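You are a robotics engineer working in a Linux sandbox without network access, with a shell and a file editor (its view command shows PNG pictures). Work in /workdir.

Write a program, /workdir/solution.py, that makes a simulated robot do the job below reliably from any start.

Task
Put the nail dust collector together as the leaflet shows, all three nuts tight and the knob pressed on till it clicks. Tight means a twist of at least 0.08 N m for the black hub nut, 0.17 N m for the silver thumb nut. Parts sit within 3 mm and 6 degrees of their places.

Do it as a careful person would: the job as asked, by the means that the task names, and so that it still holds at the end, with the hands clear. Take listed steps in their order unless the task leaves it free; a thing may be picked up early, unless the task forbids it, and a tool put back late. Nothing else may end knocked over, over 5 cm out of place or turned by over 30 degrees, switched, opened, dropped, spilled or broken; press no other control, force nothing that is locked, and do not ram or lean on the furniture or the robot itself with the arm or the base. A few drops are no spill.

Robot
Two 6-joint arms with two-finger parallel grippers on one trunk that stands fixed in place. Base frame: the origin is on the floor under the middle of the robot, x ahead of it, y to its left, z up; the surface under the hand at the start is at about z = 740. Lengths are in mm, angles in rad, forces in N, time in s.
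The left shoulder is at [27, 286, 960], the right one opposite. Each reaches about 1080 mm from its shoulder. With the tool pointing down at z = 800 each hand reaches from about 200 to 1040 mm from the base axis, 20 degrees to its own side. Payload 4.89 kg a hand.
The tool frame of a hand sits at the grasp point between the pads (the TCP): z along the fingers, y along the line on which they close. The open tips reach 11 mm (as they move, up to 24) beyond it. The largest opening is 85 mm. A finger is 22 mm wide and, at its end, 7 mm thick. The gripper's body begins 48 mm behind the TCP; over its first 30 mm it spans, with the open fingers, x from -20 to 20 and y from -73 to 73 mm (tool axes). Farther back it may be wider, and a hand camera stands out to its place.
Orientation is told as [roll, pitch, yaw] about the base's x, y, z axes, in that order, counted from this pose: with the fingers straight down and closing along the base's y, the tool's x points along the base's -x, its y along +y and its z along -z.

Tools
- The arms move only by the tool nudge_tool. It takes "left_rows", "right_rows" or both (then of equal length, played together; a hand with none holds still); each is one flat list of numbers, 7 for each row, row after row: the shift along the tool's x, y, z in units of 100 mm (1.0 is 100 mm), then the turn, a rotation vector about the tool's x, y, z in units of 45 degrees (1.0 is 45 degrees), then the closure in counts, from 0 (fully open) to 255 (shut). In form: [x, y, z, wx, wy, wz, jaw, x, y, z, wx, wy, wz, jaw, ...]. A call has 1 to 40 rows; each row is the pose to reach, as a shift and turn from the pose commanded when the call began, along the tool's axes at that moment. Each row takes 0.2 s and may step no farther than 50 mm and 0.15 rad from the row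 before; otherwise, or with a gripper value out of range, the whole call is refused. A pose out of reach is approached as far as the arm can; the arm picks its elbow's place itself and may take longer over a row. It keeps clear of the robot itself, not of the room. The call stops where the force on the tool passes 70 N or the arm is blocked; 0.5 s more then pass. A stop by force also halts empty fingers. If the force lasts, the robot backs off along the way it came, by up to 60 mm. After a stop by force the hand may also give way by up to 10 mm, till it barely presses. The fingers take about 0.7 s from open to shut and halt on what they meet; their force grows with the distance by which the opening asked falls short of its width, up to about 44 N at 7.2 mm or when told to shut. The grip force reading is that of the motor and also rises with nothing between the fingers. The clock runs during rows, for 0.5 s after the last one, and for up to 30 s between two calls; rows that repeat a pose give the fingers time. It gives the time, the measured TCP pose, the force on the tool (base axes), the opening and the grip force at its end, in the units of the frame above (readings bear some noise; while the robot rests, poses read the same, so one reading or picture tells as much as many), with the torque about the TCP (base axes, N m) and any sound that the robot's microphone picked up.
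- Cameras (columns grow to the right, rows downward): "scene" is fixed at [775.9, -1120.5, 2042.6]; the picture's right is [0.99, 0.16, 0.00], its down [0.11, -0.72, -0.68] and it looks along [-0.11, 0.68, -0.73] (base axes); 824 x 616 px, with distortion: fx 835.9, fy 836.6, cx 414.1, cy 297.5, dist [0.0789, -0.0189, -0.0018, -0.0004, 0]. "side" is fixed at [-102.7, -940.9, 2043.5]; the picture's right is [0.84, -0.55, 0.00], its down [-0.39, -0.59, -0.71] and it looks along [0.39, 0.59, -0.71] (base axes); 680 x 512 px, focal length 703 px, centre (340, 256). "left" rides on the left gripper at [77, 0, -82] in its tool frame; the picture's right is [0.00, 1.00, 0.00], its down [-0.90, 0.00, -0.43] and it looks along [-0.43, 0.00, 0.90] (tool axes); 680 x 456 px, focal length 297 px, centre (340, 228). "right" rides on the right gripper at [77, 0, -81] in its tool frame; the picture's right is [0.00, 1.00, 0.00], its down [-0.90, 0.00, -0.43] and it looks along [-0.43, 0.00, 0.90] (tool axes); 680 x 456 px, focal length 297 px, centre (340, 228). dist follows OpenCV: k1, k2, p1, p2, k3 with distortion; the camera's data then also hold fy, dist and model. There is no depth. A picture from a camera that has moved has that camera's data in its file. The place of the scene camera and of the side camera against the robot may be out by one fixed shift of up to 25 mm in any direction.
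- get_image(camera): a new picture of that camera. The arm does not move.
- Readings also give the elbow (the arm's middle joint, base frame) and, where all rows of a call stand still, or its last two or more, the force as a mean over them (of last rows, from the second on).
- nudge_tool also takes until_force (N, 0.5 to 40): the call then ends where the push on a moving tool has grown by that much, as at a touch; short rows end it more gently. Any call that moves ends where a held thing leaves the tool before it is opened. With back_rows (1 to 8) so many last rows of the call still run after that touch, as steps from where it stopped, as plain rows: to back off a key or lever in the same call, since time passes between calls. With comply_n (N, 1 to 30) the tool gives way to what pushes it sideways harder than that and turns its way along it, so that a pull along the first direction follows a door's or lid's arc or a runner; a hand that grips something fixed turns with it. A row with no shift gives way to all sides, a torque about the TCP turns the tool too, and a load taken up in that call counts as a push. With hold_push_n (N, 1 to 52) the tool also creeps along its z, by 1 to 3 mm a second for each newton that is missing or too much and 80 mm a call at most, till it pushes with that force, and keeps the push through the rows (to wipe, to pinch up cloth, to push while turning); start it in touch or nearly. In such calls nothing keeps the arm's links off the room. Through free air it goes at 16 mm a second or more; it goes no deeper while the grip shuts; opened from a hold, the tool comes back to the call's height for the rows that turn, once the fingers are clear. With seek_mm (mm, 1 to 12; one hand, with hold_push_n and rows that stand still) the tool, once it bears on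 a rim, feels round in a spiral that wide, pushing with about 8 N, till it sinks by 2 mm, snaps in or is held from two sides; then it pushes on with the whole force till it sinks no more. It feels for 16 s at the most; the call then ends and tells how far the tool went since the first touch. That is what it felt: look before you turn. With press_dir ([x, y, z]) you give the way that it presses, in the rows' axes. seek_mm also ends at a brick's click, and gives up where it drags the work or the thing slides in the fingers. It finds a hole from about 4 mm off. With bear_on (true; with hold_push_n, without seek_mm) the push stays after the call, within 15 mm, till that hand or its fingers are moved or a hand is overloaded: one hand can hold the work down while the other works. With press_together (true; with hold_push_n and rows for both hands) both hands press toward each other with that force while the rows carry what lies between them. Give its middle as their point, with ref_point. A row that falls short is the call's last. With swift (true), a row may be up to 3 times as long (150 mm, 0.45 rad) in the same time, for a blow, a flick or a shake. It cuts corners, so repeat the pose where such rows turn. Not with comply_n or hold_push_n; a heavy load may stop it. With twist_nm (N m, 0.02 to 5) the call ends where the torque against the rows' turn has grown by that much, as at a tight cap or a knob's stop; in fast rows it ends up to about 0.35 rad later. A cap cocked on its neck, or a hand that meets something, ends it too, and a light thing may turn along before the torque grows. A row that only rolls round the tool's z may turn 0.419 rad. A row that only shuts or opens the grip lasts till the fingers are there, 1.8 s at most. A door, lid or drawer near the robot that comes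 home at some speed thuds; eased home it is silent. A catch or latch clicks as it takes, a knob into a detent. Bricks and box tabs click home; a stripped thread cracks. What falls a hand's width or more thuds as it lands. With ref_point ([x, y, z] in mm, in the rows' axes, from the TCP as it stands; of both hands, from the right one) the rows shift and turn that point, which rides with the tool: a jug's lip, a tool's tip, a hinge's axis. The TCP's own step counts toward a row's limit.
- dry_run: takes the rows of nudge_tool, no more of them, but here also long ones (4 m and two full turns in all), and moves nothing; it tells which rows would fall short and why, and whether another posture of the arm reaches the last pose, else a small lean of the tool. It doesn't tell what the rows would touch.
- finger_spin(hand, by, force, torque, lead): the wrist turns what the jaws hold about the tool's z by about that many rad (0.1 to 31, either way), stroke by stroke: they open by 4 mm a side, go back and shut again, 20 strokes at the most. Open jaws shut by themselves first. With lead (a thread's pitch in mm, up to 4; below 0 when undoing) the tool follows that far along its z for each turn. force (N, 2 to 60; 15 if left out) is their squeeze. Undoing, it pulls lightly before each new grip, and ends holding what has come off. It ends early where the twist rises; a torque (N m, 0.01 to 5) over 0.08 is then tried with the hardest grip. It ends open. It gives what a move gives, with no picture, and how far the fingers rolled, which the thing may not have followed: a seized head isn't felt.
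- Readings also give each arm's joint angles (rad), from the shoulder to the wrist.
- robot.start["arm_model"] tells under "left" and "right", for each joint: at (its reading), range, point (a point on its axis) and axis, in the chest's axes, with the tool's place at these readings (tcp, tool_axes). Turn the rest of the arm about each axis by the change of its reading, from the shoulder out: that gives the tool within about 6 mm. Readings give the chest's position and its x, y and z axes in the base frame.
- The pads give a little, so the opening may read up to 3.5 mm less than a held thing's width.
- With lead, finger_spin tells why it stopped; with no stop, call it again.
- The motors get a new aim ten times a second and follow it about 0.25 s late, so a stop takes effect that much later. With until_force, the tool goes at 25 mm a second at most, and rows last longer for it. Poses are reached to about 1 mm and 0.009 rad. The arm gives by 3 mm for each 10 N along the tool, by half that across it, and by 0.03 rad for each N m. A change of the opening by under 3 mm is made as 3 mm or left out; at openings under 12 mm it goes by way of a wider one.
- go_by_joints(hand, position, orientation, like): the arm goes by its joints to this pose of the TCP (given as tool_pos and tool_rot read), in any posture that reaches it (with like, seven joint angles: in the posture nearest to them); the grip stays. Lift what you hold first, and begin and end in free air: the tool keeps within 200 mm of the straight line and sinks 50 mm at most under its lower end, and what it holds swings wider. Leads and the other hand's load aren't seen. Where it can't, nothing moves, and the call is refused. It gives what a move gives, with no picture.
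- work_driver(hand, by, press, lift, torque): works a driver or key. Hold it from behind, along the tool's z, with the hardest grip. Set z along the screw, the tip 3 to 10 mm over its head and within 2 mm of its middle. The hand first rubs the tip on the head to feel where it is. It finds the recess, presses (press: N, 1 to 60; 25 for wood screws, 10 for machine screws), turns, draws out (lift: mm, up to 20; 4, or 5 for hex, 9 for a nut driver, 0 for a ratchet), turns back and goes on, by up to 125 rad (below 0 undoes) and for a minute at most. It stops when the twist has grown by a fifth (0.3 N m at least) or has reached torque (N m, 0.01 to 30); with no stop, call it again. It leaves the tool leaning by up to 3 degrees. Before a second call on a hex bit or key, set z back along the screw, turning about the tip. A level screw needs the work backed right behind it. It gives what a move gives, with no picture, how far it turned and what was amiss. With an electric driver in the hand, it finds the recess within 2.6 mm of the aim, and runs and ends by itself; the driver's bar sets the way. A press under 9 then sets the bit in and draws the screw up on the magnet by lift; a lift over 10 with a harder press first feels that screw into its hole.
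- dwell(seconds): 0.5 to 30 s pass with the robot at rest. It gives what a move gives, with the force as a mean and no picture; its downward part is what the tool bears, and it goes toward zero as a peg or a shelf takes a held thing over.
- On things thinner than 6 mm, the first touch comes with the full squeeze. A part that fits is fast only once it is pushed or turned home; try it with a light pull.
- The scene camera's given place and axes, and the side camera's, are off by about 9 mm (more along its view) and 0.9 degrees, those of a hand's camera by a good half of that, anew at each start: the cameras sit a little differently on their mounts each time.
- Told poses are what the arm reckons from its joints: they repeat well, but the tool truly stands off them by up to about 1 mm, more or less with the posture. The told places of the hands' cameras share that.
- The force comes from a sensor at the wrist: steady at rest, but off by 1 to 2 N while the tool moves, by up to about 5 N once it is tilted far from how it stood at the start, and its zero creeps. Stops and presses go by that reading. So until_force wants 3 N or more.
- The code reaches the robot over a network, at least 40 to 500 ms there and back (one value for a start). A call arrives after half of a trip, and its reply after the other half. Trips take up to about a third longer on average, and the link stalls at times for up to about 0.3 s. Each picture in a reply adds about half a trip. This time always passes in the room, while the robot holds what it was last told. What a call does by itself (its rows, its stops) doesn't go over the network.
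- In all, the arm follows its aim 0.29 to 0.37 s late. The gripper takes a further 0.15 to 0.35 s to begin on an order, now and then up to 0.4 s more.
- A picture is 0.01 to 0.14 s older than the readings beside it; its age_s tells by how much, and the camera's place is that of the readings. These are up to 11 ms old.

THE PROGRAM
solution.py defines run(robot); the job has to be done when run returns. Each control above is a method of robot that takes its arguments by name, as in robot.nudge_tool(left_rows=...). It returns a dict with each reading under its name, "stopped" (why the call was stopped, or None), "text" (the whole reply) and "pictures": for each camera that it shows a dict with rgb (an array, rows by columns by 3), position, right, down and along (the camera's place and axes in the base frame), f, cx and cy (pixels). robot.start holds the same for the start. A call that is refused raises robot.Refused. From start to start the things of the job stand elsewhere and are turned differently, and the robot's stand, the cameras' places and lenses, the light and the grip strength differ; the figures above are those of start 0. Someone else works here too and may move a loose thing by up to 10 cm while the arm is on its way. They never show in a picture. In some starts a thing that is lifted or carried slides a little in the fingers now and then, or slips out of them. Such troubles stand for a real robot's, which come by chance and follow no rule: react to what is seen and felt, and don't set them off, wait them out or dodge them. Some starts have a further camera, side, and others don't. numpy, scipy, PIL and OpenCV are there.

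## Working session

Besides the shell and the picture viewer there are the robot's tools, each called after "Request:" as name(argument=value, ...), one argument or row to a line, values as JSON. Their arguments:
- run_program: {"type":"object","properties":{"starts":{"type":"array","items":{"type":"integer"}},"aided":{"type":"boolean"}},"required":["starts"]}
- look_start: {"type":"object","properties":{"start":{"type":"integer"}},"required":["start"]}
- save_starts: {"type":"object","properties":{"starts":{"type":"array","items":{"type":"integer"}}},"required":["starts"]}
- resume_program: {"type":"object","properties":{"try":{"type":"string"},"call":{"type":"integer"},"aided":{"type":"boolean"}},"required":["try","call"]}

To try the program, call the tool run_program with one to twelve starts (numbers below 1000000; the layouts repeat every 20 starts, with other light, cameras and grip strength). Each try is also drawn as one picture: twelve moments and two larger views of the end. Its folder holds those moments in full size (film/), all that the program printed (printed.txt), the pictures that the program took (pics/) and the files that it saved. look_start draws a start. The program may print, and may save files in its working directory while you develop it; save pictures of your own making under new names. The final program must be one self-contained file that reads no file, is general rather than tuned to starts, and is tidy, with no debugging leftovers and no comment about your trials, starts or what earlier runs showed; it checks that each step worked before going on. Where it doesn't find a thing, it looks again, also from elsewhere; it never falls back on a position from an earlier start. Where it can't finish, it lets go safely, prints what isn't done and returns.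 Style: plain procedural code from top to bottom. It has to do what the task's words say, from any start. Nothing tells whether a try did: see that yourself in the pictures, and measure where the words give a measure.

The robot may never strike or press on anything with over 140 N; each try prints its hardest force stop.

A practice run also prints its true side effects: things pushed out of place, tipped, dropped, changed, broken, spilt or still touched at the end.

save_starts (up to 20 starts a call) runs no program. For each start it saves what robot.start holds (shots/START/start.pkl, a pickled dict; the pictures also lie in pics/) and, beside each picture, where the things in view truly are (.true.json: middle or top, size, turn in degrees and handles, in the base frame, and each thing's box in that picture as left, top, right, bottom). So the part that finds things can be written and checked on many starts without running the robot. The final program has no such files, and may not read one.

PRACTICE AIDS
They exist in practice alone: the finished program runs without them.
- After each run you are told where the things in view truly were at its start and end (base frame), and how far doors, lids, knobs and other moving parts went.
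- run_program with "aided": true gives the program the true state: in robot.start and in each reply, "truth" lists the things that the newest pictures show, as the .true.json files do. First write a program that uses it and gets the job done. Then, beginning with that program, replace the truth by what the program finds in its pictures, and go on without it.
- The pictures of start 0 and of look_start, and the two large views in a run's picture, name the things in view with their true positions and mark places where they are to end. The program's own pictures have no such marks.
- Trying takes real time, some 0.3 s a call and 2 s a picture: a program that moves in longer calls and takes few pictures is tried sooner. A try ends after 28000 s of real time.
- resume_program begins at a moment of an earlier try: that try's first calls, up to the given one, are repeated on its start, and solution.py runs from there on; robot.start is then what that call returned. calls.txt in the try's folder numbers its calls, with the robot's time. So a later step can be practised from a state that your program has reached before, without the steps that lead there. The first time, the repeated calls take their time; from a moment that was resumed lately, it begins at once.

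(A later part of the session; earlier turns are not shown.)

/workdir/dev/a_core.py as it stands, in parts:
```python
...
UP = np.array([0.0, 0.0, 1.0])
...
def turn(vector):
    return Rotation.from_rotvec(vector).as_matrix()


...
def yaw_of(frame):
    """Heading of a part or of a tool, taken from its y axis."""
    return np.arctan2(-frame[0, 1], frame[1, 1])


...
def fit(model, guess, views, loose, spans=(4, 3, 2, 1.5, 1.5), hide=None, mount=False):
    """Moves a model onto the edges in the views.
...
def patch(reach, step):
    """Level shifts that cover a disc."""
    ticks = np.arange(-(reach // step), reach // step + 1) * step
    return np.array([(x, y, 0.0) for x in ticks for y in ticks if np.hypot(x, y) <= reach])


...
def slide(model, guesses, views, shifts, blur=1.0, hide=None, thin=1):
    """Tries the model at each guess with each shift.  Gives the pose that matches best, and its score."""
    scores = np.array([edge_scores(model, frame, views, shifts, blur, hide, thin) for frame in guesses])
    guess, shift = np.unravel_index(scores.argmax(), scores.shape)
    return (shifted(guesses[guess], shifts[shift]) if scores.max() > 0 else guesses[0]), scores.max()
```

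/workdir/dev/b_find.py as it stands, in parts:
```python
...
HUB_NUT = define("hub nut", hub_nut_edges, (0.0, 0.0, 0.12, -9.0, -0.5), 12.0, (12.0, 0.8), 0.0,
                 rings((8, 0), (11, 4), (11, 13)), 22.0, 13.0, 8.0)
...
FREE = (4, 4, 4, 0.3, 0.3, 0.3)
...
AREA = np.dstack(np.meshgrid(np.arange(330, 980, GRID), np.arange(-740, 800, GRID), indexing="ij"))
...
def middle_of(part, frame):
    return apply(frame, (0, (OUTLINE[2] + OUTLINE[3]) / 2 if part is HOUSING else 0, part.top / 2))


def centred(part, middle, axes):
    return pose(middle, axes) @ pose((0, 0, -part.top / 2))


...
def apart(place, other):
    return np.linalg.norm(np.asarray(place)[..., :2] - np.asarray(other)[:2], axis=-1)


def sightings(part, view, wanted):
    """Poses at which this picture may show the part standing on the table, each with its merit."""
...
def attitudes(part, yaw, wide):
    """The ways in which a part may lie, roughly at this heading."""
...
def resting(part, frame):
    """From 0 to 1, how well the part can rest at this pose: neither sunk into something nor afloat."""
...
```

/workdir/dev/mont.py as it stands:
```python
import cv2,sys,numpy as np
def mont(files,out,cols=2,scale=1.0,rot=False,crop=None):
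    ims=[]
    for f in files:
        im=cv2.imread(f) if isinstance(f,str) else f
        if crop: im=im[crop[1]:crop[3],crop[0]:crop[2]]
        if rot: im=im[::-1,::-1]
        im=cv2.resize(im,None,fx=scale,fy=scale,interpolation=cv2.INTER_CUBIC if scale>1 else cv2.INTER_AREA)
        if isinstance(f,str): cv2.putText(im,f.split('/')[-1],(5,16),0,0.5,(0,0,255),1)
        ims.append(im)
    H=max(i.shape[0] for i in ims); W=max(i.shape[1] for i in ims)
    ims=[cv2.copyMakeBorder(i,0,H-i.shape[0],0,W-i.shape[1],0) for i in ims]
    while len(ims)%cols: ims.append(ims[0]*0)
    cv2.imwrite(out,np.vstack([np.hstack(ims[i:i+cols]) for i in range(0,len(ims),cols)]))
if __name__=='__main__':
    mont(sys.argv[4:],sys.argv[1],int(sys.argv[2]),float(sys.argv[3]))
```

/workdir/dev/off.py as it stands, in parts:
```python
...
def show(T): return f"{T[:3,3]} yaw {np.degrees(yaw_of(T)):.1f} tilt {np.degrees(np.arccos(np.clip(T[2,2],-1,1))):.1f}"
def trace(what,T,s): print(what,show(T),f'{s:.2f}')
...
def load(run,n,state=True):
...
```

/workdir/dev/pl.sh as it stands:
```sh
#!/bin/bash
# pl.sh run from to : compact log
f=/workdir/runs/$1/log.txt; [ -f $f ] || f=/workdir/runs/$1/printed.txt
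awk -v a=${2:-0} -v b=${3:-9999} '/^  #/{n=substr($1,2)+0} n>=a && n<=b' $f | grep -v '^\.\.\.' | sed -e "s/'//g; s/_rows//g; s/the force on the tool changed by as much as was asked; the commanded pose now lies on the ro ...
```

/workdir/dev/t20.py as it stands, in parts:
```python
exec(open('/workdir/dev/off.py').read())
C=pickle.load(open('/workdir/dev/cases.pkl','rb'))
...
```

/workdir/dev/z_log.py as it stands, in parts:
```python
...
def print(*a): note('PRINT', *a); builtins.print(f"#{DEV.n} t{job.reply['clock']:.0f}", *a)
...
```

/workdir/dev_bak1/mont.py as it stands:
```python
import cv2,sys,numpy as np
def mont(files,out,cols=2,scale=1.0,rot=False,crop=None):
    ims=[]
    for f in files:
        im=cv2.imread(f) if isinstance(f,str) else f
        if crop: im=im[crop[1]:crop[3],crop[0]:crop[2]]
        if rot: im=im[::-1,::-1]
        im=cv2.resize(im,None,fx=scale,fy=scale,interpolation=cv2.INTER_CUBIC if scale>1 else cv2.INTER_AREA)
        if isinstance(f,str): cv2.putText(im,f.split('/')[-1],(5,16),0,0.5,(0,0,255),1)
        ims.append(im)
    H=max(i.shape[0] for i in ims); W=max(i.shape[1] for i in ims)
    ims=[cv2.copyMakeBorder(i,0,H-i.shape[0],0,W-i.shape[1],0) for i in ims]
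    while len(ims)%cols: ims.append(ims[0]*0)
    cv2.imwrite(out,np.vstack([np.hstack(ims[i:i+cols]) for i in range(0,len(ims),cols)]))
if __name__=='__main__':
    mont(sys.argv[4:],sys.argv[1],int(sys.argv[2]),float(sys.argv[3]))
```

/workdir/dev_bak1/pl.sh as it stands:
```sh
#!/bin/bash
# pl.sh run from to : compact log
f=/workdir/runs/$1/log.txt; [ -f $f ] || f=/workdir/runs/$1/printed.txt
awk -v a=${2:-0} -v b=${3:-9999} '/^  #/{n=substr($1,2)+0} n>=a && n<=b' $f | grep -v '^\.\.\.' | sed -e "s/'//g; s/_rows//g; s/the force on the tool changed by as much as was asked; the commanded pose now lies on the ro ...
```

View /workdir/dev/m1.png

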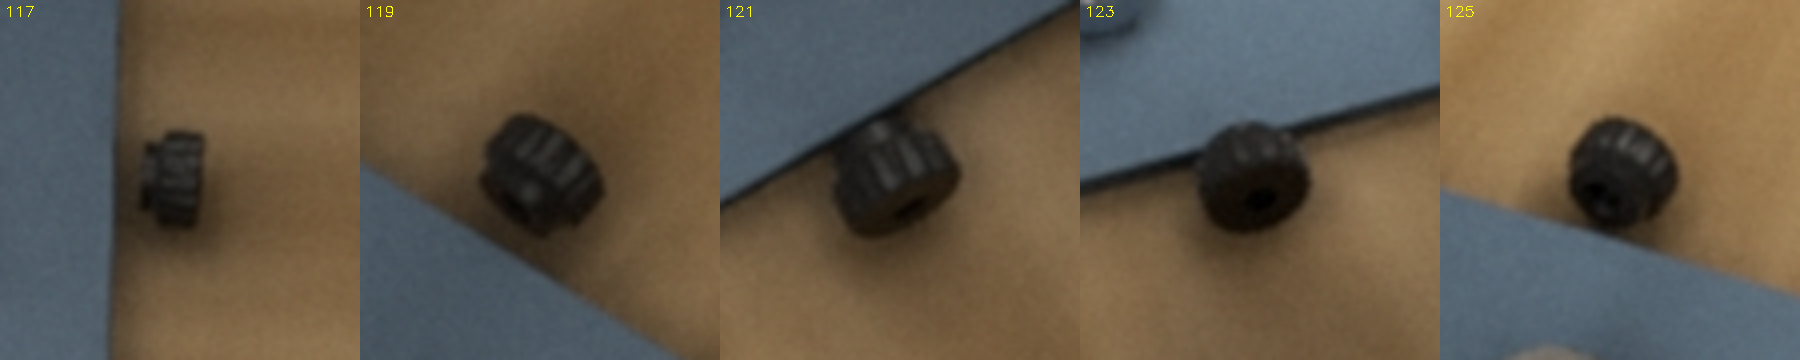

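```bash
cd /workdir && bash dev/pl.sh 010_start51 115 126 200 | grep -v '^ #' ; cat > dev/t21.py <<'EOF'
exec(open('/workdir/dev/off.py').read())
run='start51'
views=[load(run,n) for n in (117,119,121,123,125)]
part=HUB_NUT
true=centred(part,[614,-303,751],turn(UP*np.radians(-96))@turn([0,np.pi/2,0]))
for vs in (views[:3],views):
    f,s=fit(part.edges,true,vs,FREE); print('true',show(f),middle_of(part,f),s,resting(part,f))
found=sightings(part,views[0],(apart(AREA,[614,-303])<140))
for f,m in found: trace('s',f,m)
guess=max(found,key=lambda i:i[1])[0]
step=1.7
shifts = np.vstack([patch(4 * step, step) + UP * step * k for k in range(-4, 5)])
for thin in (2,1):
  t=time.time()
  tries = [slide(part.edges, [centred(part, middle_of(part, guess), axes)], views[:3], shifts, step, thin=thin) for axes in attitudes(part, yaw_of(guess), False)]
  print(len(tries),time.time()-t)
  for f,s in sorted(tries,key=lambda i:-i[1])[:16]:
    g,m=fit(part.edges,f,views[:3],FREE,(4,3,3,2,2,1.5,1.5))
    print(show(f),f[:3,2],round(s,3),'->',middle_of(part,g),g[:3,2],round(m,2),round(resting(part,g),2))
EOF
python3 dev/t21.py
```

```text
housing [625.18 36.83 740.85] yaw -93.7 tilt 0.0 0.92
confirm [-0.31 1.02 21.72] yaw -0.0 tilt 0.5 0.71
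PRINT fan: fitted
STEP hub nut 115
guess [610.98 -300.64 744.44] yaw -0.0 tilt 0.0 0.36
sighting [605.16 -298.61 744.45] yaw 0.0 tilt 0.0 0.26
sighting [725.19 -212.44 746.04] yaw 0.0 tilt 0.0 0.11
three views [616.75 -298.79 744.01] yaw -44.5 tilt 35.4 0.39
five views [615.08 -303.51 743.19] yaw -1.0 tilt 16.1 0.42
guess [796.69 332.01 744.64] yaw 0.0 tilt 0.0 0.28
true [ 613.77 -295.99  750.97] yaw -95.7 tilt 89.2 [ 613.13 -302.46  751.06] 0.6797897219657898 1.0
true [ 613.64 -295.96  751.22] yaw -95.6 tilt 89.1 [ 613.01 -302.43  751.32] 0.7005401253700256 1.0
s [ 605.16 -298.61  744.45] yaw 0.0 tilt 0.0 0.26
s [ 725.19 -212.44  746.04] yaw 0.0 tilt 0.0 0.11
97 0.23704910278320312
[ 611.96 -296.18  738.12] yaw -0.0 tilt 22.0 [ 0.   -0.37  0.93] 0.264 -> [ 613.32 -299.43  744.47] [-0.11 -0.38  0.92] 0.35 0.68
[ 607.83 -302.01  760.38] yaw -90.0 tilt 158.0 [ 0.37 -0.   -0.93] 0.254 -> [ 611.36 -303.07  754.01] [ 0.58 -0.27 -0.77] 0.36 1.0
[ 610.26 -304.45  758.68] yaw -0.0 tilt 158.0 [ 0.    0.37 -0.93] 0.249 -> [ 612.45 -301.42  752.68] [ 0.17  0.23 -0.96] 0.31 1.0
[ 604.97 -302.57  758.08] yaw -84.0 tilt 125.0 [ 0.81  0.09 -0.57] 0.249 -> [ 611.58 -302.71  752.7 ] [ 0.91  0.2  -0.38] 0.34 1.0
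[ 608.54 -303.74  760.38] yaw -45.0 tilt 158.0 [ 0.26  0.26 -0.93] 0.248 -> [ 612.69 -301.54  753.33] [ 0.25  0.19 -0.95] 0.32 1.0
[ 608.54 -298.59  739.82] yaw 45.0 tilt 22.0 [ 0.26 -0.26  0.93] 0.248 -> [ 610.7  -299.36  747.21] [ 0.07 -0.31  0.95] 0.33 1.0
[ 610.26 -302.01  741.05] yaw -0.0 tilt 0.0 [0. 0. 1.] 0.248 -> [ 614.28 -301.41  747.4 ] [-0.27 -0.13  0.95] 0.34 1.0
[ 611.99 -300.29  746.62] yaw -45.0 tilt 22.0 [-0.26 -0.26  0.93] 0.239 -> [ 613.85 -301.2   749.31] [-0.45 -0.37  0.81] 0.39 1.0
[ 610.26 -306.34  755.32] yaw 180.0 tilt 68.0 [0.   0.93 0.37] 0.239 -> [ 610.99 -299.29  755.92] [-0.    0.91  0.42] 0.42 1.0
[ 610.26 -302.01  759.15] yaw -180.0 tilt 180.0 [ 0. -0. -1.] 0.236 -> [ 612.5  -301.44  753.37] [ 0.2   0.18 -0.96] 0.32 1.0
[ 611.99 -303.74  756.98] yaw 45.0 tilt 158.0 [-0.26  0.26 -0.93] 0.235 -> [ 610.91 -300.34  751.56] [-0.17  0.23 -0.96] 0.32 1.0
[ 614.05 -299.4   751.45] yaw -55.4 tilt 45.0 [-0.58 -0.4   0.71] 0.226 -> [ 612.69 -302.94  755.66] [-0.72 -0.3   0.62] 0.34 1.0
[ 611.99 -303.74  739.82] yaw -135.0 tilt 22.0 [-0.26  0.26  0.93] 0.224 -> [ 610.8  -300.77  745.24] [-0.34  0.26  0.9 ] 0.35 0.76
[ 605.2  -300.37  756.38] yaw -108.0 tilt 125.0 [ 0.78 -0.25 -0.57] 0.223 -> [ 612.46 -301.24  750.37] [ 0.77 -0.38 -0.52] 0.34 0.95
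[ 607.83 -300.31  738.12] yaw 90.0 tilt 22.0 [ 0.37 -0.    0.93] 0.223 -> [ 609.65 -299.53  749.42] [0.19 0.01 0.98] 0.36 1.0
[ 608.54 -300.29  760.38] yaw -135.0 tilt 158.0 [ 0.26 -0.26 -0.93] 0.223 -> [ 611.75 -303.34  753.11] [ 0.56 -0.32 -0.77] 0.35 1.0
97 0.21878981590270996
[ 611.96 -296.18  738.12] yaw -0.0 tilt 22.0 [ 0.   -0.37  0.93] 0.257 -> [ 613.32 -299.43  744.47] [-0.11 -0.38  0.92] 0.35 0.68
[ 607.83 -302.01  760.38] yaw -90.0 tilt 158.0 [ 0.37 -0.   -0.93] 0.252 -> [ 611.36 -303.07  754.01] [ 0.58 -0.27 -0.77] 0.36 1.0
[ 608.54 -303.74  760.38] yaw -45.0 tilt 158.0 [ 0.26  0.26 -0.93] 0.248 -> [ 612.69 -301.54  753.33] [ 0.25  0.19 -0.95] 0.32 1.0
[ 610.26 -302.01  741.05] yaw -0.0 tilt 0.0 [0. 0. 1.] 0.248 -> [ 614.28 -301.41  747.4 ] [-0.27 -0.13  0.95] 0.34 1.0
[ 608.54 -298.59  739.82] yaw 45.0 tilt 22.0 [ 0.26 -0.26  0.93] 0.247 -> [ 610.7  -299.36  747.21] [ 0.07 -0.31  0.95] 0.33 1.0
[ 610.26 -304.45  758.68] yaw -0.0 tilt 158.0 [ 0.    0.37 -0.93] 0.246 -> [ 612.45 -301.42  752.68] [ 0.17  0.23 -0.96] 0.31 1.0
[ 604.97 -302.57  758.08] yaw -84.0 tilt 125.0 [ 0.81  0.09 -0.57] 0.245 -> [ 611.58 -302.71  752.7 ] [ 0.91  0.2  -0.38] 0.34 1.0
[ 610.26 -306.34  755.32] yaw 180.0 tilt 68.0 [0.   0.93 0.37] 0.241 -> [ 610.99 -299.29  755.92] [-0.    0.91  0.42] 0.42 1.0
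[ 611.99 -300.29  746.62] yaw -45.0 tilt 22.0 [-0.26 -0.26  0.93] 0.241 -> [ 613.85 -301.2   749.31] [-0.45 -0.37  0.81] 0.39 1.0
[ 610.26 -302.01  759.15] yaw -180.0 tilt 180.0 [ 0. -0. -1.] 0.236 -> [ 612.5  -301.44  753.37] [ 0.2   0.18 -0.96] 0.32 1.0
[ 611.99 -303.74  756.98] yaw 45.0 tilt 158.0 [-0.26  0.26 -0.93] 0.233 -> [ 610.91 -300.34  751.56] [-0.17  0.23 -0.96] 0.32 1.0
[ 614.05 -299.4   751.45] yaw -55.4 tilt 45.0 [-0.58 -0.4   0.71] 0.229 -> [ 612.69 -302.94  755.66] [-0.72 -0.3   0.62] 0.34 1.0
[ 607.83 -300.31  738.12] yaw 90.0 tilt 22.0 [ 0.37 -0.    0.93] 0.225 -> [ 609.65 -299.53  749.42] [0.19 0.01 0.98] 0.36 1.0
[ 611.99 -303.74  739.82] yaw -135.0 tilt 22.0 [-0.26  0.26  0.93] 0.223 -> [ 610.8  -300.77  745.24] [-0.34  0.26  0.9 ] 0.35 0.76
[ 605.2  -300.37  756.38] yaw -108.0 tilt 125.0 [ 0.78 -0.25 -0.57] 0.223 -> [ 612.46 -301.24  750.37] [ 0.77 -0.38 -0.52] 0.34 0.95
[ 608.54 -300.29  760.38] yaw -135.0 tilt 158.0 [ 0.26 -0.26 -0.93] 0.223 -> [ 611.75 -303.34  753.11] [ 0.56 -0.32 -0.77] 0.35 1.0
```

```bash
cd /workdir && for s in 41 44 48 50 51 55 56 57 58 59 65 67; do echo "== $s: $(grep PRINT runs/010_start$s/log.txt | grep -v fitted | sed 's/PRINT //' | cut -c1-70 | tr '\n' ';')"; done; grep -n STEP runs/010_start65/log.txt
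```

```text
== 41: fan: the fingers shut to 0.0 mm;The dust collector is put together.;real 3964 cpu 25;
== 44: grille: it would not go in;grille: it slipped out of the fingers;grille: it would not go in;grille: it would not go in;grille: it would not go in;grille: it slipped out of the fingers;knob: it slipped out of the fingers;The dust collector is put together.;real 5799 cpu 45;
== 48: The dust collector is put together.;real 3919 cpu 30;
== 50: The dust collector is put together.;real 3844 cpu 24;
== 51: motor: it slipped out of the fingers;motor: it slipped out of the fingers;Stopped: the hub nut was not found.  Not done: hub nut, filter, grille;real 1575 cpu 85;
== 55: fan: the fingers met something on their way to it;The dust collector is put together.;real 3891 cpu 25;
== 56: The dust collector is put together.;real 3906 cpu 23;
== 57: The dust collector is put together.;real 3956 cpu 24;
== 58: The dust collector is put together.;real 3788 cpu 26;
== 59: grille: it would not go in;grille: the housing is not where it was;grille: the fingers shut to 0.0 mm;pad: the pad is not seen in its place;The dust collector is put together.;real 5835 cpu 36;
== 65: hub nut: the fingers shut to 0.0 mm;grille: it would not go in;grille: the fingers shut to 0.0 mm;grille: the fingers shut to 0.0 mm;grille: the fingers shut to 0.0 mm;grille: it would not go in;grille: it would not go in;grille: it would not go in;grille: it would not go in;grille: it would not go in;grille: it would not go in;grille: it would not go in;grille: it would not go in;grille: it would not go in;  File "solution.py", line 1629, in send |     if job.reply['clock'] >;real 5353 cpu 70;
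== 67: pad: the pad is not seen in its place;pad: it would not go in;The dust collector is put together.;real 4946 cpu 32;
27:STEP motor 24
67:STEP fan 49
107:STEP hub nut 74
233:STEP filter 163
276:STEP grille 191
1248:    note('STEP', seats[0].part.name, DEV.n); pickle.dump(state(), open(f's{DEV.n:03d}.pkl', 'wb')); return _fit_part(seats)
```

```bash
cd /workdir && for s in 41 44 48 50 55 56 57 58 59 65 67; do echo "== $s"; awk '/^STEP/{p=($2=="grille"||$2=="filter"); if(p)print} p&&/^try|^housing|^slid|^taken|^confirm/' runs/010_start$s/log.txt | sed -e 's/  */ /g; s/\[ /[/g; s/ \]/]/g; s/ tilt 0.0//' | grep -v "^housing alone" | head -24 | cut -c1-110; done | head -230
```

```text
== 41
STEP filter 139
housing [752.5 47.45 739.63] yaw -87.8 0.94
taken [0.88 0. 34.83] seen [0.76 0.1 33.75] [0.76 0.1 33.75] yaw -89.8 tilt 179.7 0.10
slid [0. 0. 0.] [752.19 47.65 846.7] yaw 92.2 tilt 0.3 0.67
housing [752.22 47.46 739.59] yaw -87.8 1.00
try 0.0 0.0 left 0.1 of 34.0 F [0. -0.7 0.6] [0.46 -0.03 54.1] yaw -180.0 tilt 0.1 0.00
housing [752.86 47.24 740.44] yaw -87.7 tilt 0.1 0.78
confirm [0.18 -0.34 54.82] yaw -0.0 tilt 0.3 0.76
STEP grille 167
housing [752.83 47.14 740.44] yaw -87.7 tilt 0.1 0.77
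taken [-0.15 0. 31.73] seen [0.52 0.18 30.28] [0.52 0.18 30.28] yaw -89.9 tilt 180.0 1.10
slid [0. 0.01 2.4] [751.75 46.85 844.27] yaw 92.4 tilt 0.2 0.74
housing [752.36 47.47 739.65] yaw -87.7 0.98
try 0.0 0.0 left -0.2 of 14.0 F [0. 0.7 1.4] [-0.43 0.83 73.8] yaw -179.8 tilt 0.2 0.00
housing [752.98 47.65 740.51] yaw -87.6 tilt 0.1 0.79
confirm [-0.17 0.21 74.79] yaw 0.3 tilt 0.5 0.83
== 44
STEP filter 125
housing [725.45 150.43 740.43] yaw -101.2 0.90
taken [0.26 0. 34.99] seen [0.74 0.21 34.23] [0.74 0.21 34.23] yaw -90.1 tilt 179.6 0.00
slid [0. 0. 0.] [725.29 150.65 847.52] yaw 79.1 tilt 0.4 0.69
housing [725.42 150.65 740.17] yaw -101.2 1.00
try 0.0 0.0 left 0.1 of 34.0 F [-0.7 -0.4 0.3] [-0.09 0.2 54.1] yaw -179.8 tilt 0.2 0.00
housing [725.94 150.49 741.13] yaw -101.1 tilt 0.1 0.69
confirm [-0.08 -0.33 54.66] yaw 0.1 tilt 0.7 0.68
STEP grille 153
housing [725.77 150.57 740.9] yaw -101.1 tilt 0.1 0.70
taken [-0.01 0. 31.59] seen [0.4 0.21 30.57] [0.4 0.21 30.57] yaw -89.9 tilt 179.6 1.00
slid [0.01 0.02 7.2] [725.07 150.21 840.46] yaw 78.5 tilt 0.4 0.73
housing [729.62 149.8 740.28] yaw -101.1 0.52
try 0.0 0.0 left 13.7 of 14.0 F [0.5 0. 2.1] [-0.18 0.38 87.7] yaw 179.8 tilt 0.2 0.00
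try 0.9 0.0 left 13.7 of 14.0 F [0.4 -0.3 1.6] [-0.08 1.3 87.7] yaw 179.7 tilt 0.3 0.00
try 0.5 0.8 left 13.9 of 14.0 F [0.3 -0.1 2.1] [-1.05 0.5 87.9] yaw 179.8 tilt 0.3 0.00
try -0.4 0.8 left 13.7 of 14.0 F [-0.3 -0.5 2.2] [-0.64 -0.54 87.7] yaw 179.8 tilt 0.3 0.00
try -0.9 0.0 left 13.6 of 14.0 F [0.5 -0.1 1.9] [0.13 -0.29 87.6] yaw 179.8 tilt 0.3 0.00
try -0.5 -0.8 left 13.6 of 14.0 F [0.1 0.2 1.9] [0.19 -0.07 87.6] yaw 179.8 tilt 0.3 0.00
try 0.5 -0.8 left 13.5 of 14.0 F [0.5 0. 1.4] [0.7 0.95 87.5] yaw 179.8 tilt 0.3 0.00
try 1.8 0.0 left 13.7 of 14.0 F [0. 0.4 2.6] [-0.43 2.05 87.7] yaw 179.8 tilt 0.3 0.00
try 1.5 1.1 left 13.4 of 14.0 F [0.1 -0.4 2.5] [-1.37 2.17 87.4] yaw 179.7 tilt 0.3 0.00
try 0.6 1.7 left 13.7 of 14.0 F [-0.2 0.2 2.2] [-2.32 1.27 87.7] yaw 179.8 tilt 0.3 0.00
try -0.6 1.7 left 13.4 of 14.0 F [-0.8 0.5 2.2] [-1.93 -0.18 87.4] yaw 179.8 tilt 0.3 0.00
== 48
STEP filter 146
housing [643.03 32.46 740.66] yaw 177.0 0.92
taken [-0.49 0. 34.87] seen [-0.34 0.06 33.34] [-0.34 0.06 33.34] yaw -90.1 tilt 180.0 0.00
slid [-0. 0. 0.] [643.17 32.5 847.72] yaw 177.0 0.70
housing [642.99 30.41 740.17] yaw 176.9 0.89
try 0.0 0.0 left -0.1 of 34.0 F [-0.8 -0.1 2.2] [-0.02 -0.43 53.9] yaw 0.1 tilt 0.1 0.00
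housing [642.83 32.1 741.33] yaw 176.9 tilt 0.1 0.74
confirm [0.04 0.29 55.18] yaw -0.1 tilt 0.5 0.75
STEP grille 174
housing [642.59 32.38 741.34] yaw 177.0 tilt 0.1 0.67
taken [0.38 0. 31.57] seen [0.73 0.49 29.81] [0.73 0.49 29.81] yaw -89.9 tilt 179.9 1.00
slid [0. -0. 0.] [642.05 32.32 847.9] yaw 177.0 tilt 0.2 0.68
housing [640.71 31.09 741.33] yaw 176.9 0.66
try 0.0 0.0 left 12.0 of 14.0 F [2.3 0.1 -1.2] [-1.17 -0.3 86.] yaw -0.1 tilt 0.4 0.00
try 0.9 0.0 left 2.8 of 14.0 F [3.2 0.1 0.2] [-1.11 -1.41 76.8] yaw 0.1 tilt 0.3 0.00
housing [642.26 32.28 741.55] yaw 177.0 0.65
confirm [0.73 0.25 75.48] yaw -0.1 tilt 0.3 0.72
== 50
STEP filter 123
housing [680.25 66.06 740.74] yaw -91.7 tilt 0.1 0.95
taken [0.18 0. 35.34] seen [0.53 0.2 33.54] [0.53 0.2 33.54] yaw -89.9 tilt 179.8 0.00
slid [0. -0. 0.] [679.96 66.74 847.61] yaw 88.2 tilt 0.3 0.69
housing [680.09 66.32 740.33] yaw -91.8 1.00
try 0.0 0.0 left -0.1 of 34.0 F [0.1 0.1 1.] [0.37 0.41 53.9] yaw -180.0 tilt 0.1 0.00
housing [680.67 65.44 741.26] yaw -91.8 tilt 0.1 0.66
confirm [0.05 0.21 55.26] yaw -0.1 tilt 0.5 0.69
STEP grille 151
housing [680.56 65.34 741.31] yaw -91.8 tilt 0.1 0.67
taken [0.44 0. 32.14] seen [1.21 0.29 30.04] [1.21 0.29 30.04] yaw -89.9 tilt 179.7 1.00
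slid [0. 0. 0.] [679.77 65.6 847.48] yaw 88.1 0.76
housing [680.23 65.7 740.17] yaw -91.9 0.96
try 0.0 0.0 left 0.2 of 14.0 F [-0.5 -0.4 1.3] [-0.15 0.55 74.2] yaw -180.0 tilt 0.3 0.00
housing [680.64 65.15 741.85] yaw -91.8 tilt 0.1 0.71
confirm [-0.38 -0.27 76.11] yaw -0.3 tilt 0.4 0.81
== 55
STEP filter 138
housing [672.99 50.35 740.28] yaw -80.6 0.95
taken [0.01 0. 34.69] seen [0.17 -0.14 33.58] [0.17 -0.14 33.58] yaw -89.9 tilt 179.9 -0.10
slid [0. -0. 0.] [672.58 49.9 846.86] yaw 99.2 0.67
housing [672.74 50.41 739.73] yaw -80.6 1.00
try 0.0 0.0 left 0.1 of 34.0 F [1.4 1.1 0.4] [0.55 0.13 54.1] yaw 179.8 tilt 0.2 0.00
housing [673.4 50.37 740.73] yaw -80.6 tilt 0.1 0.70
confirm [0.73 0.09 55.01] yaw -0.2 tilt 0.4 0.71
STEP grille 166
housing [673.39 49.65 740.57] yaw -80.6 0.68
taken [0.06 0. 31.49] seen [0.72 0.05 29.53] [0.72 0.05 29.53] yaw -90.0 tilt 180.0 0.90
slid [0. 0. 0.] [672.25 49.64 847.68] yaw 99.6 tilt 0.1 0.74
housing [672.99 50.3 739.66] yaw -80.7 0.99
try 0.0 0.0 left -0.2 of 14.0 F [-0.2 -0.6 0.7] [0.21 0.38 73.8] yaw -179.8 tilt 0.2 0.00
housing [673.28 49.6 740.84] yaw -80.4 tilt 0.1 0.72
confirm [0.34 -0.34 75.43] yaw 0.1 tilt 0.2 0.81
== 56
STEP filter 122
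housing [622.17 155.26 740.7] yaw 80.8 0.85
taken [0.08 0. 34.88] seen [0.56 -0.12 33.95] [0.56 -0.12 33.95] yaw -89.9 tilt 179.6 -0.10
slid [0. 0. 0.] [621.45 155.09 847.47] yaw 80.6 tilt 0.3 0.72
housing [619.45 155.91 740.09] yaw 80.8 0.86
try 0.0 0.0 left 31.2 of 34.0 F [2.5 0.2 -1.3] [-0.17 -0.92 85.2] yaw -0.0 tilt 0.2 0.00
try 0.9 0.0 left 0.1 of 34.0 F [1.2 -0.2 0.9] [-0.24 -1.03 54.1] yaw -0.0 tilt 0.1 0.00
housing [620.71 155.32 741.2] yaw 80.8 tilt 0.1 0.64
confirm [0.13 0.76 54.43] yaw -0.2 tilt 0.2 0.70
STEP grille 152
housing [620.82 155.55 741.12] yaw 80.8 0.66
taken [0.2 0. 32.38] seen [1.08 0.43 31.11] [1.08 0.43 31.11] yaw -89.9 tilt 179.7 0.90
slid [0. 0. 0.] [620.52 156.1 847.91] yaw 80.7 tilt 0.5 0.73
housing [619.15 157.12 739.05] yaw 80.8 0.57
try 0.0 0.0 left 12.3 of 14.0 F [1.8 -1.1 -0.5] [-0.45 -1.05 86.3] yaw -0.3 tilt 0.3 0.00
try 0.9 0.0 left 9.9 of 14.0 F [4. -2.8 -0.5] [-0.89 -1.29 83.9] yaw -0.0 tilt 0.3 0.00
try 0.9 0.0 left -0.4 of 14.0 F [-1.8 0.2 8.7] [-0.62 -1.97 73.6] yaw -0.0 tilt 0.3 0.00
housing [621.13 156.27 741.56] yaw 80.8 0.71
confirm [0.59 0.46 75.02] yaw 0.0 tilt 0.3 0.82
== 57
STEP filter 125
housing [644.02 73.87 740.] yaw -88.2 tilt 0.1 0.92
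taken [0.54 0. 34.88] seen [0.93 0.13 34.18] [0.93 0.13 34.18] yaw -90.2 tilt 179.5 -0.10
slid [0. -0. 0.] [643.42 73.66 847.54] yaw 91.9 tilt 0.3 0.69
housing [643.85 73.87 739.49] yaw -88.2 1.00
try 0.0 0.0 left -0.5 of 34.0 F [-0.4 -0.3 1.4] [0.3 0.24 53.5] yaw 180.0 tilt 0.2 0.00
housing [644.23 73.92 740.7] yaw -88.2 tilt 0.1 0.73
confirm [0.18 -0.13 54.42] yaw -0.2 tilt 0.5 0.75
STEP grille 153
housing [644.24 73.95 740.74] yaw -88.2 tilt 0.1 0.69
taken [0.05 0. 31.58] seen [0.74 0.28 30.63] [0.74 0.28 30.63] yaw -90.0 tilt 179.9 0.90
slid [0. -0. 0.] [642.88 74.11 847.75] yaw 91.6 tilt 0.3 0.76
housing [644.02 73.95 739.81] yaw -88.2 0.99
try 0.0 0.0 left -0.2 of 14.0 F [-0.6 -0.6 6.1] [-0.24 -0.22 73.8] yaw 179.9 tilt 0.1 0.00
housing [643.98 74.22 740.83] yaw -88.3 tilt 0.1 0.65
confirm [-0.23 -0.38 74.47] yaw -0.2 tilt 0.5 0.75
== 58
STEP filter 122
housing [760.45 2.8 739.46] yaw -80.5 0.95
taken [0.34 0. 35.17] seen [0.25 -0.1 34.21] [0.25 -0.1 34.21] yaw -89.9 tilt 180.0 -0.10
slid [0. -0. 0.] [760.92 2.69 846.34] yaw 99.3 tilt 0.2 0.65
housing [760.28 2.69 739.04] yaw -80.5 1.00
try 0.0 0.0 left -0.1 of 34.0 F [-0.3 0.7 1.2] [0.18 0.5 53.9] yaw 179.9 tilt 0.1 0.00
housing [761.05 2.74 740.35] yaw -80.5 0.66
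confirm [0.13 0.65 54.89] yaw -0.0 tilt 0.4 0.66
STEP grille 150
housing [760.94 2.81 740.26] yaw -80.5 0.68
taken [0.15 0. 31.17] seen [0.36 0.01 29.95] [0.36 0.01 29.95] yaw -90.2 tilt 179.9 0.90
slid [0. 0. 0.] [760.25 2.87 846.9] yaw 99.9 0.70
housing [760.59 3.27 739.33] yaw -80.3 0.77
try 0.0 0.0 left -0.2 of 14.0 F [-1.2 0.2 2.] [0.27 0.39 73.8] yaw -179.8 tilt 0.1 0.00
housing [760.82 2.82 740.44] yaw -80.2 tilt 0.1 0.79
confirm [0.09 0.26 75.19] yaw 0.3 tilt 0.2 0.84
== 59
STEP filter 122
housing [600.42 -9.01 740.89] yaw 98.8 0.88
taken [0.42 0. 34.58] seen [0.59 0. 33.31] [0.59 0. 33.31] yaw -89.9 tilt 179.7 0.00
slid [0. 0. 0.] [600.33 -8.95 848.52] yaw 98.6 tilt 0.2 0.71
housing [597.78 -9.57 740.47] yaw 98.8 0.86
try 0.0 0.0 left 21.3 of 34.0 F [2.9 1.2 -2.2] [-0.09 -1.56 75.3] yaw 0.0 tilt 0.6 0.00
try 0.0 0.0 left -0.2 of 34.0 F [1.5 0.6 6.3] [-0.05 -1.52 53.8] yaw 0.1 tilt 0.2 0.00
housing [599.62 -9.78 741.58] yaw 98.9 tilt 0.1 0.68
confirm [-0.78 0.66 54.99] yaw 0.0 tilt 0.2 0.71
STEP grille 151
housing [599.66 -9.75 741.55] yaw 98.9 0.65
taken [-0.32 0. 31.38] seen [0.26 0.2 29.73] [0.26 0.2 29.73] yaw -90.0 tilt 180.0 1.00
slid [0. -0. 0.] [598.95 -8.72 848.6] yaw 98.7 tilt 0.3 0.76
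housing [597.88 -12.18 740.3] yaw 98.8 0.57
try 0.0 0.0 left 14.1 of 14.0 F [-0.2 0.2 1.9] [-0.39 -0.19 88.1] yaw -0.1 tilt 0.2 0.00
try 0.9 0.0 left 13.6 of 14.0 F [0.5 1.1 0.9] [0.8 -1.38 87.6] yaw -0.1 tilt 0.1 0.00
try 0.5 0.8 left 14.0 of 14.0 F [-0.8 0.2 1.4] [-0.03 -0.45 88.] yaw -0.1 tilt 0.2 0.00
try -0.4 0.8 left 14.2 of 14.0 F [-0.2 -0.6 2.5] [0.54 -0.04 88.2] yaw -0.1 tilt 0.2 0.00
try -0.9 0.0 left 13.8 of 14.0 F [-0.3 0.6 1.9] [-0.06 0.66 87.8] yaw -0.1 tilt 0.2 0.00
try -0.5 -0.8 left 13.9 of 14.0 F [-0.2 -0.4 2.8] [-1.06 0.11 87.9] yaw -0.1 tilt 0.2 0.00
try 0.5 -0.8 left 14.1 of 14.0 F [0.2 0.4 1.7] [-1.02 -0.3 88.1] yaw -0.1 tilt 0.2 0.00
try 1.8 0.0 left 13.4 of 14.0 F [1. 1.2 1.8] [0.08 -2.39 87.4] yaw -0.0 tilt 0.2 0.00
try 1.5 1.1 left 11.7 of 14.0 F [0.7 2.7 -0.7] [1.94 -1.86 85.7] yaw -0.2 tilt 0.1 0.00
try 0.6 1.7 left 11.9 of 14.0 F [1.6 1.1 0.2] [2.01 -1.28 85.9] yaw -0.2 tilt 0.2 0.00
== 65
STEP filter 163
housing [636.4 86.6 741.81] yaw -10.8 0.92
taken [-0.14 0. 35.12] seen [0.39 0.06 33.74] [0.39 0.06 33.74] yaw -89.8 tilt 179.8 0.00
slid [0. -0. 0.] [636.42 85.89 847.93] yaw 168.7 tilt 0.2 0.69
housing [636.04 86.01 741.04] yaw -11.0 1.00
try 0.0 0.0 left -0.1 of 34.0 F [-0.2 1.1 1.9] [0.38 -0.55 53.9] yaw -179.9 tilt 0.1 0.00
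housing [636.74 86.04 741.95] yaw -10.8 0.59
confirm [0.69 -0.03 54.99] yaw 0.3 tilt 0.1 0.67
STEP grille 191
housing [636.56 86.3 742.18] yaw -10.7 0.62
taken [0.04 0. 31.52] seen [1.11 0.24 29.98] [1.11 0.24 29.98] yaw -90.0 tilt 179.8 1.00
slid [0. 0. 0.] [636.11 85.13 847.7] yaw 169.2 tilt 0.1 0.67
housing [637.02 90.43 741.06] yaw -10.9 0.36
try 0.0 0.0 left 14.2 of 14.0 F [-0.1 0.3 2.3] [0.71 0.23 88.2] yaw -180.0 0.00
try 0.9 0.0 left 14.0 of 14.0 F [-0.9 0.6 2.9] [0.05 1.53 88.] yaw -180.0 0.00
try 0.5 0.8 left 14.1 of 14.0 F [0.4 0.2 1.7] [-0.76 0.46 88.1] yaw -180.0 0.00
try -0.4 0.8 left 13.9 of 14.0 F [-0.1 0.2 1.8] [-0.72 0.26 87.9] yaw -180.0 0.00
try -0.9 0.0 left 12.9 of 14.0 F [-0.6 -1.3 1.9] [0.07 -1.57 86.9] yaw -180.0 tilt 0.2 0.00
try -0.5 -0.8 left 13.9 of 14.0 F [-1.7 0. 5.2] [0.85 0.06 87.9] yaw -180.0 0.00
try 0.5 -0.8 left 13.7 of 14.0 F [0.3 0.5 1.2] [1.09 0.92 87.7] yaw -180.0 0.00
try 1.8 0.0 left 13.8 of 14.0 F [-0.2 0.6 1.4] [0.14 2.16 87.8] yaw -180.0 0.00
try 1.5 1.1 left 13.8 of 14.0 F [0.8 -0.3 1.8] [-0.93 1.85 87.8] yaw -180.0 0.00
try 0.6 1.7 left 13.5 of 14.0 F [-0.3 -0.3 1.3] [-1.99 1.04 87.5] yaw -180.0 0.00
try -0.6 1.7 left 13.7 of 14.0 F [-0.6 -0.1 1.8] [-1.84 -0.26 87.7] yaw -180.0 0.00
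== 67
STEP filter 142
housing [763.89 173.2 741.1] yaw -86.3 0.92
taken [-0.32 0. 34.93] seen [-0.44 -0.1 33.58] [-0.44 -0.1 33.58] yaw -90.0 tilt 179.9 0.00
slid [-0. 0. 0.] [763.92 172.7 847.98] yaw 93.5 tilt 0.1 0.68
housing [763.59 173.19 741.09] yaw -86.3 1.00
try 0.0 0.0 left 0.0 of 34.0 F [0.2 0. 1.2] [0.21 0.11 54.] yaw 179.8 tilt 0.3 0.00
housing [764.1 173. 741.62] yaw -86.2 tilt 0.1 0.67
confirm [0.41 0.05 55.17] yaw -0.1 tilt 0.3 0.67
STEP grille 169
housing [764.02 172.88 741.58] yaw -86.2 tilt 0.1 0.65
taken [-0.25 0. 31.73] seen [0.34 0.06 29.89] [0.34 0.06 29.89] yaw -89.9 tilt 180.0 1.00
slid [0. 0. 0.] [762.95 172.91 848.74] yaw 94.0 tilt 0.3 0.68
housing [763.64 173.33 740.97] yaw -86.2 1.00
try 0.0 0.0 left 0.2 of 14.0 F [-0.1 -1.1 2.2] [0.49 0.48 74.2] yaw -179.8 tilt 0.3 0.00
housing [764.07 173.02 742.03] yaw -86.1 tilt 0.1 0.74
confirm [0.25 -0.11 75.52] yaw 0.1 tilt 0.4 0.77
```

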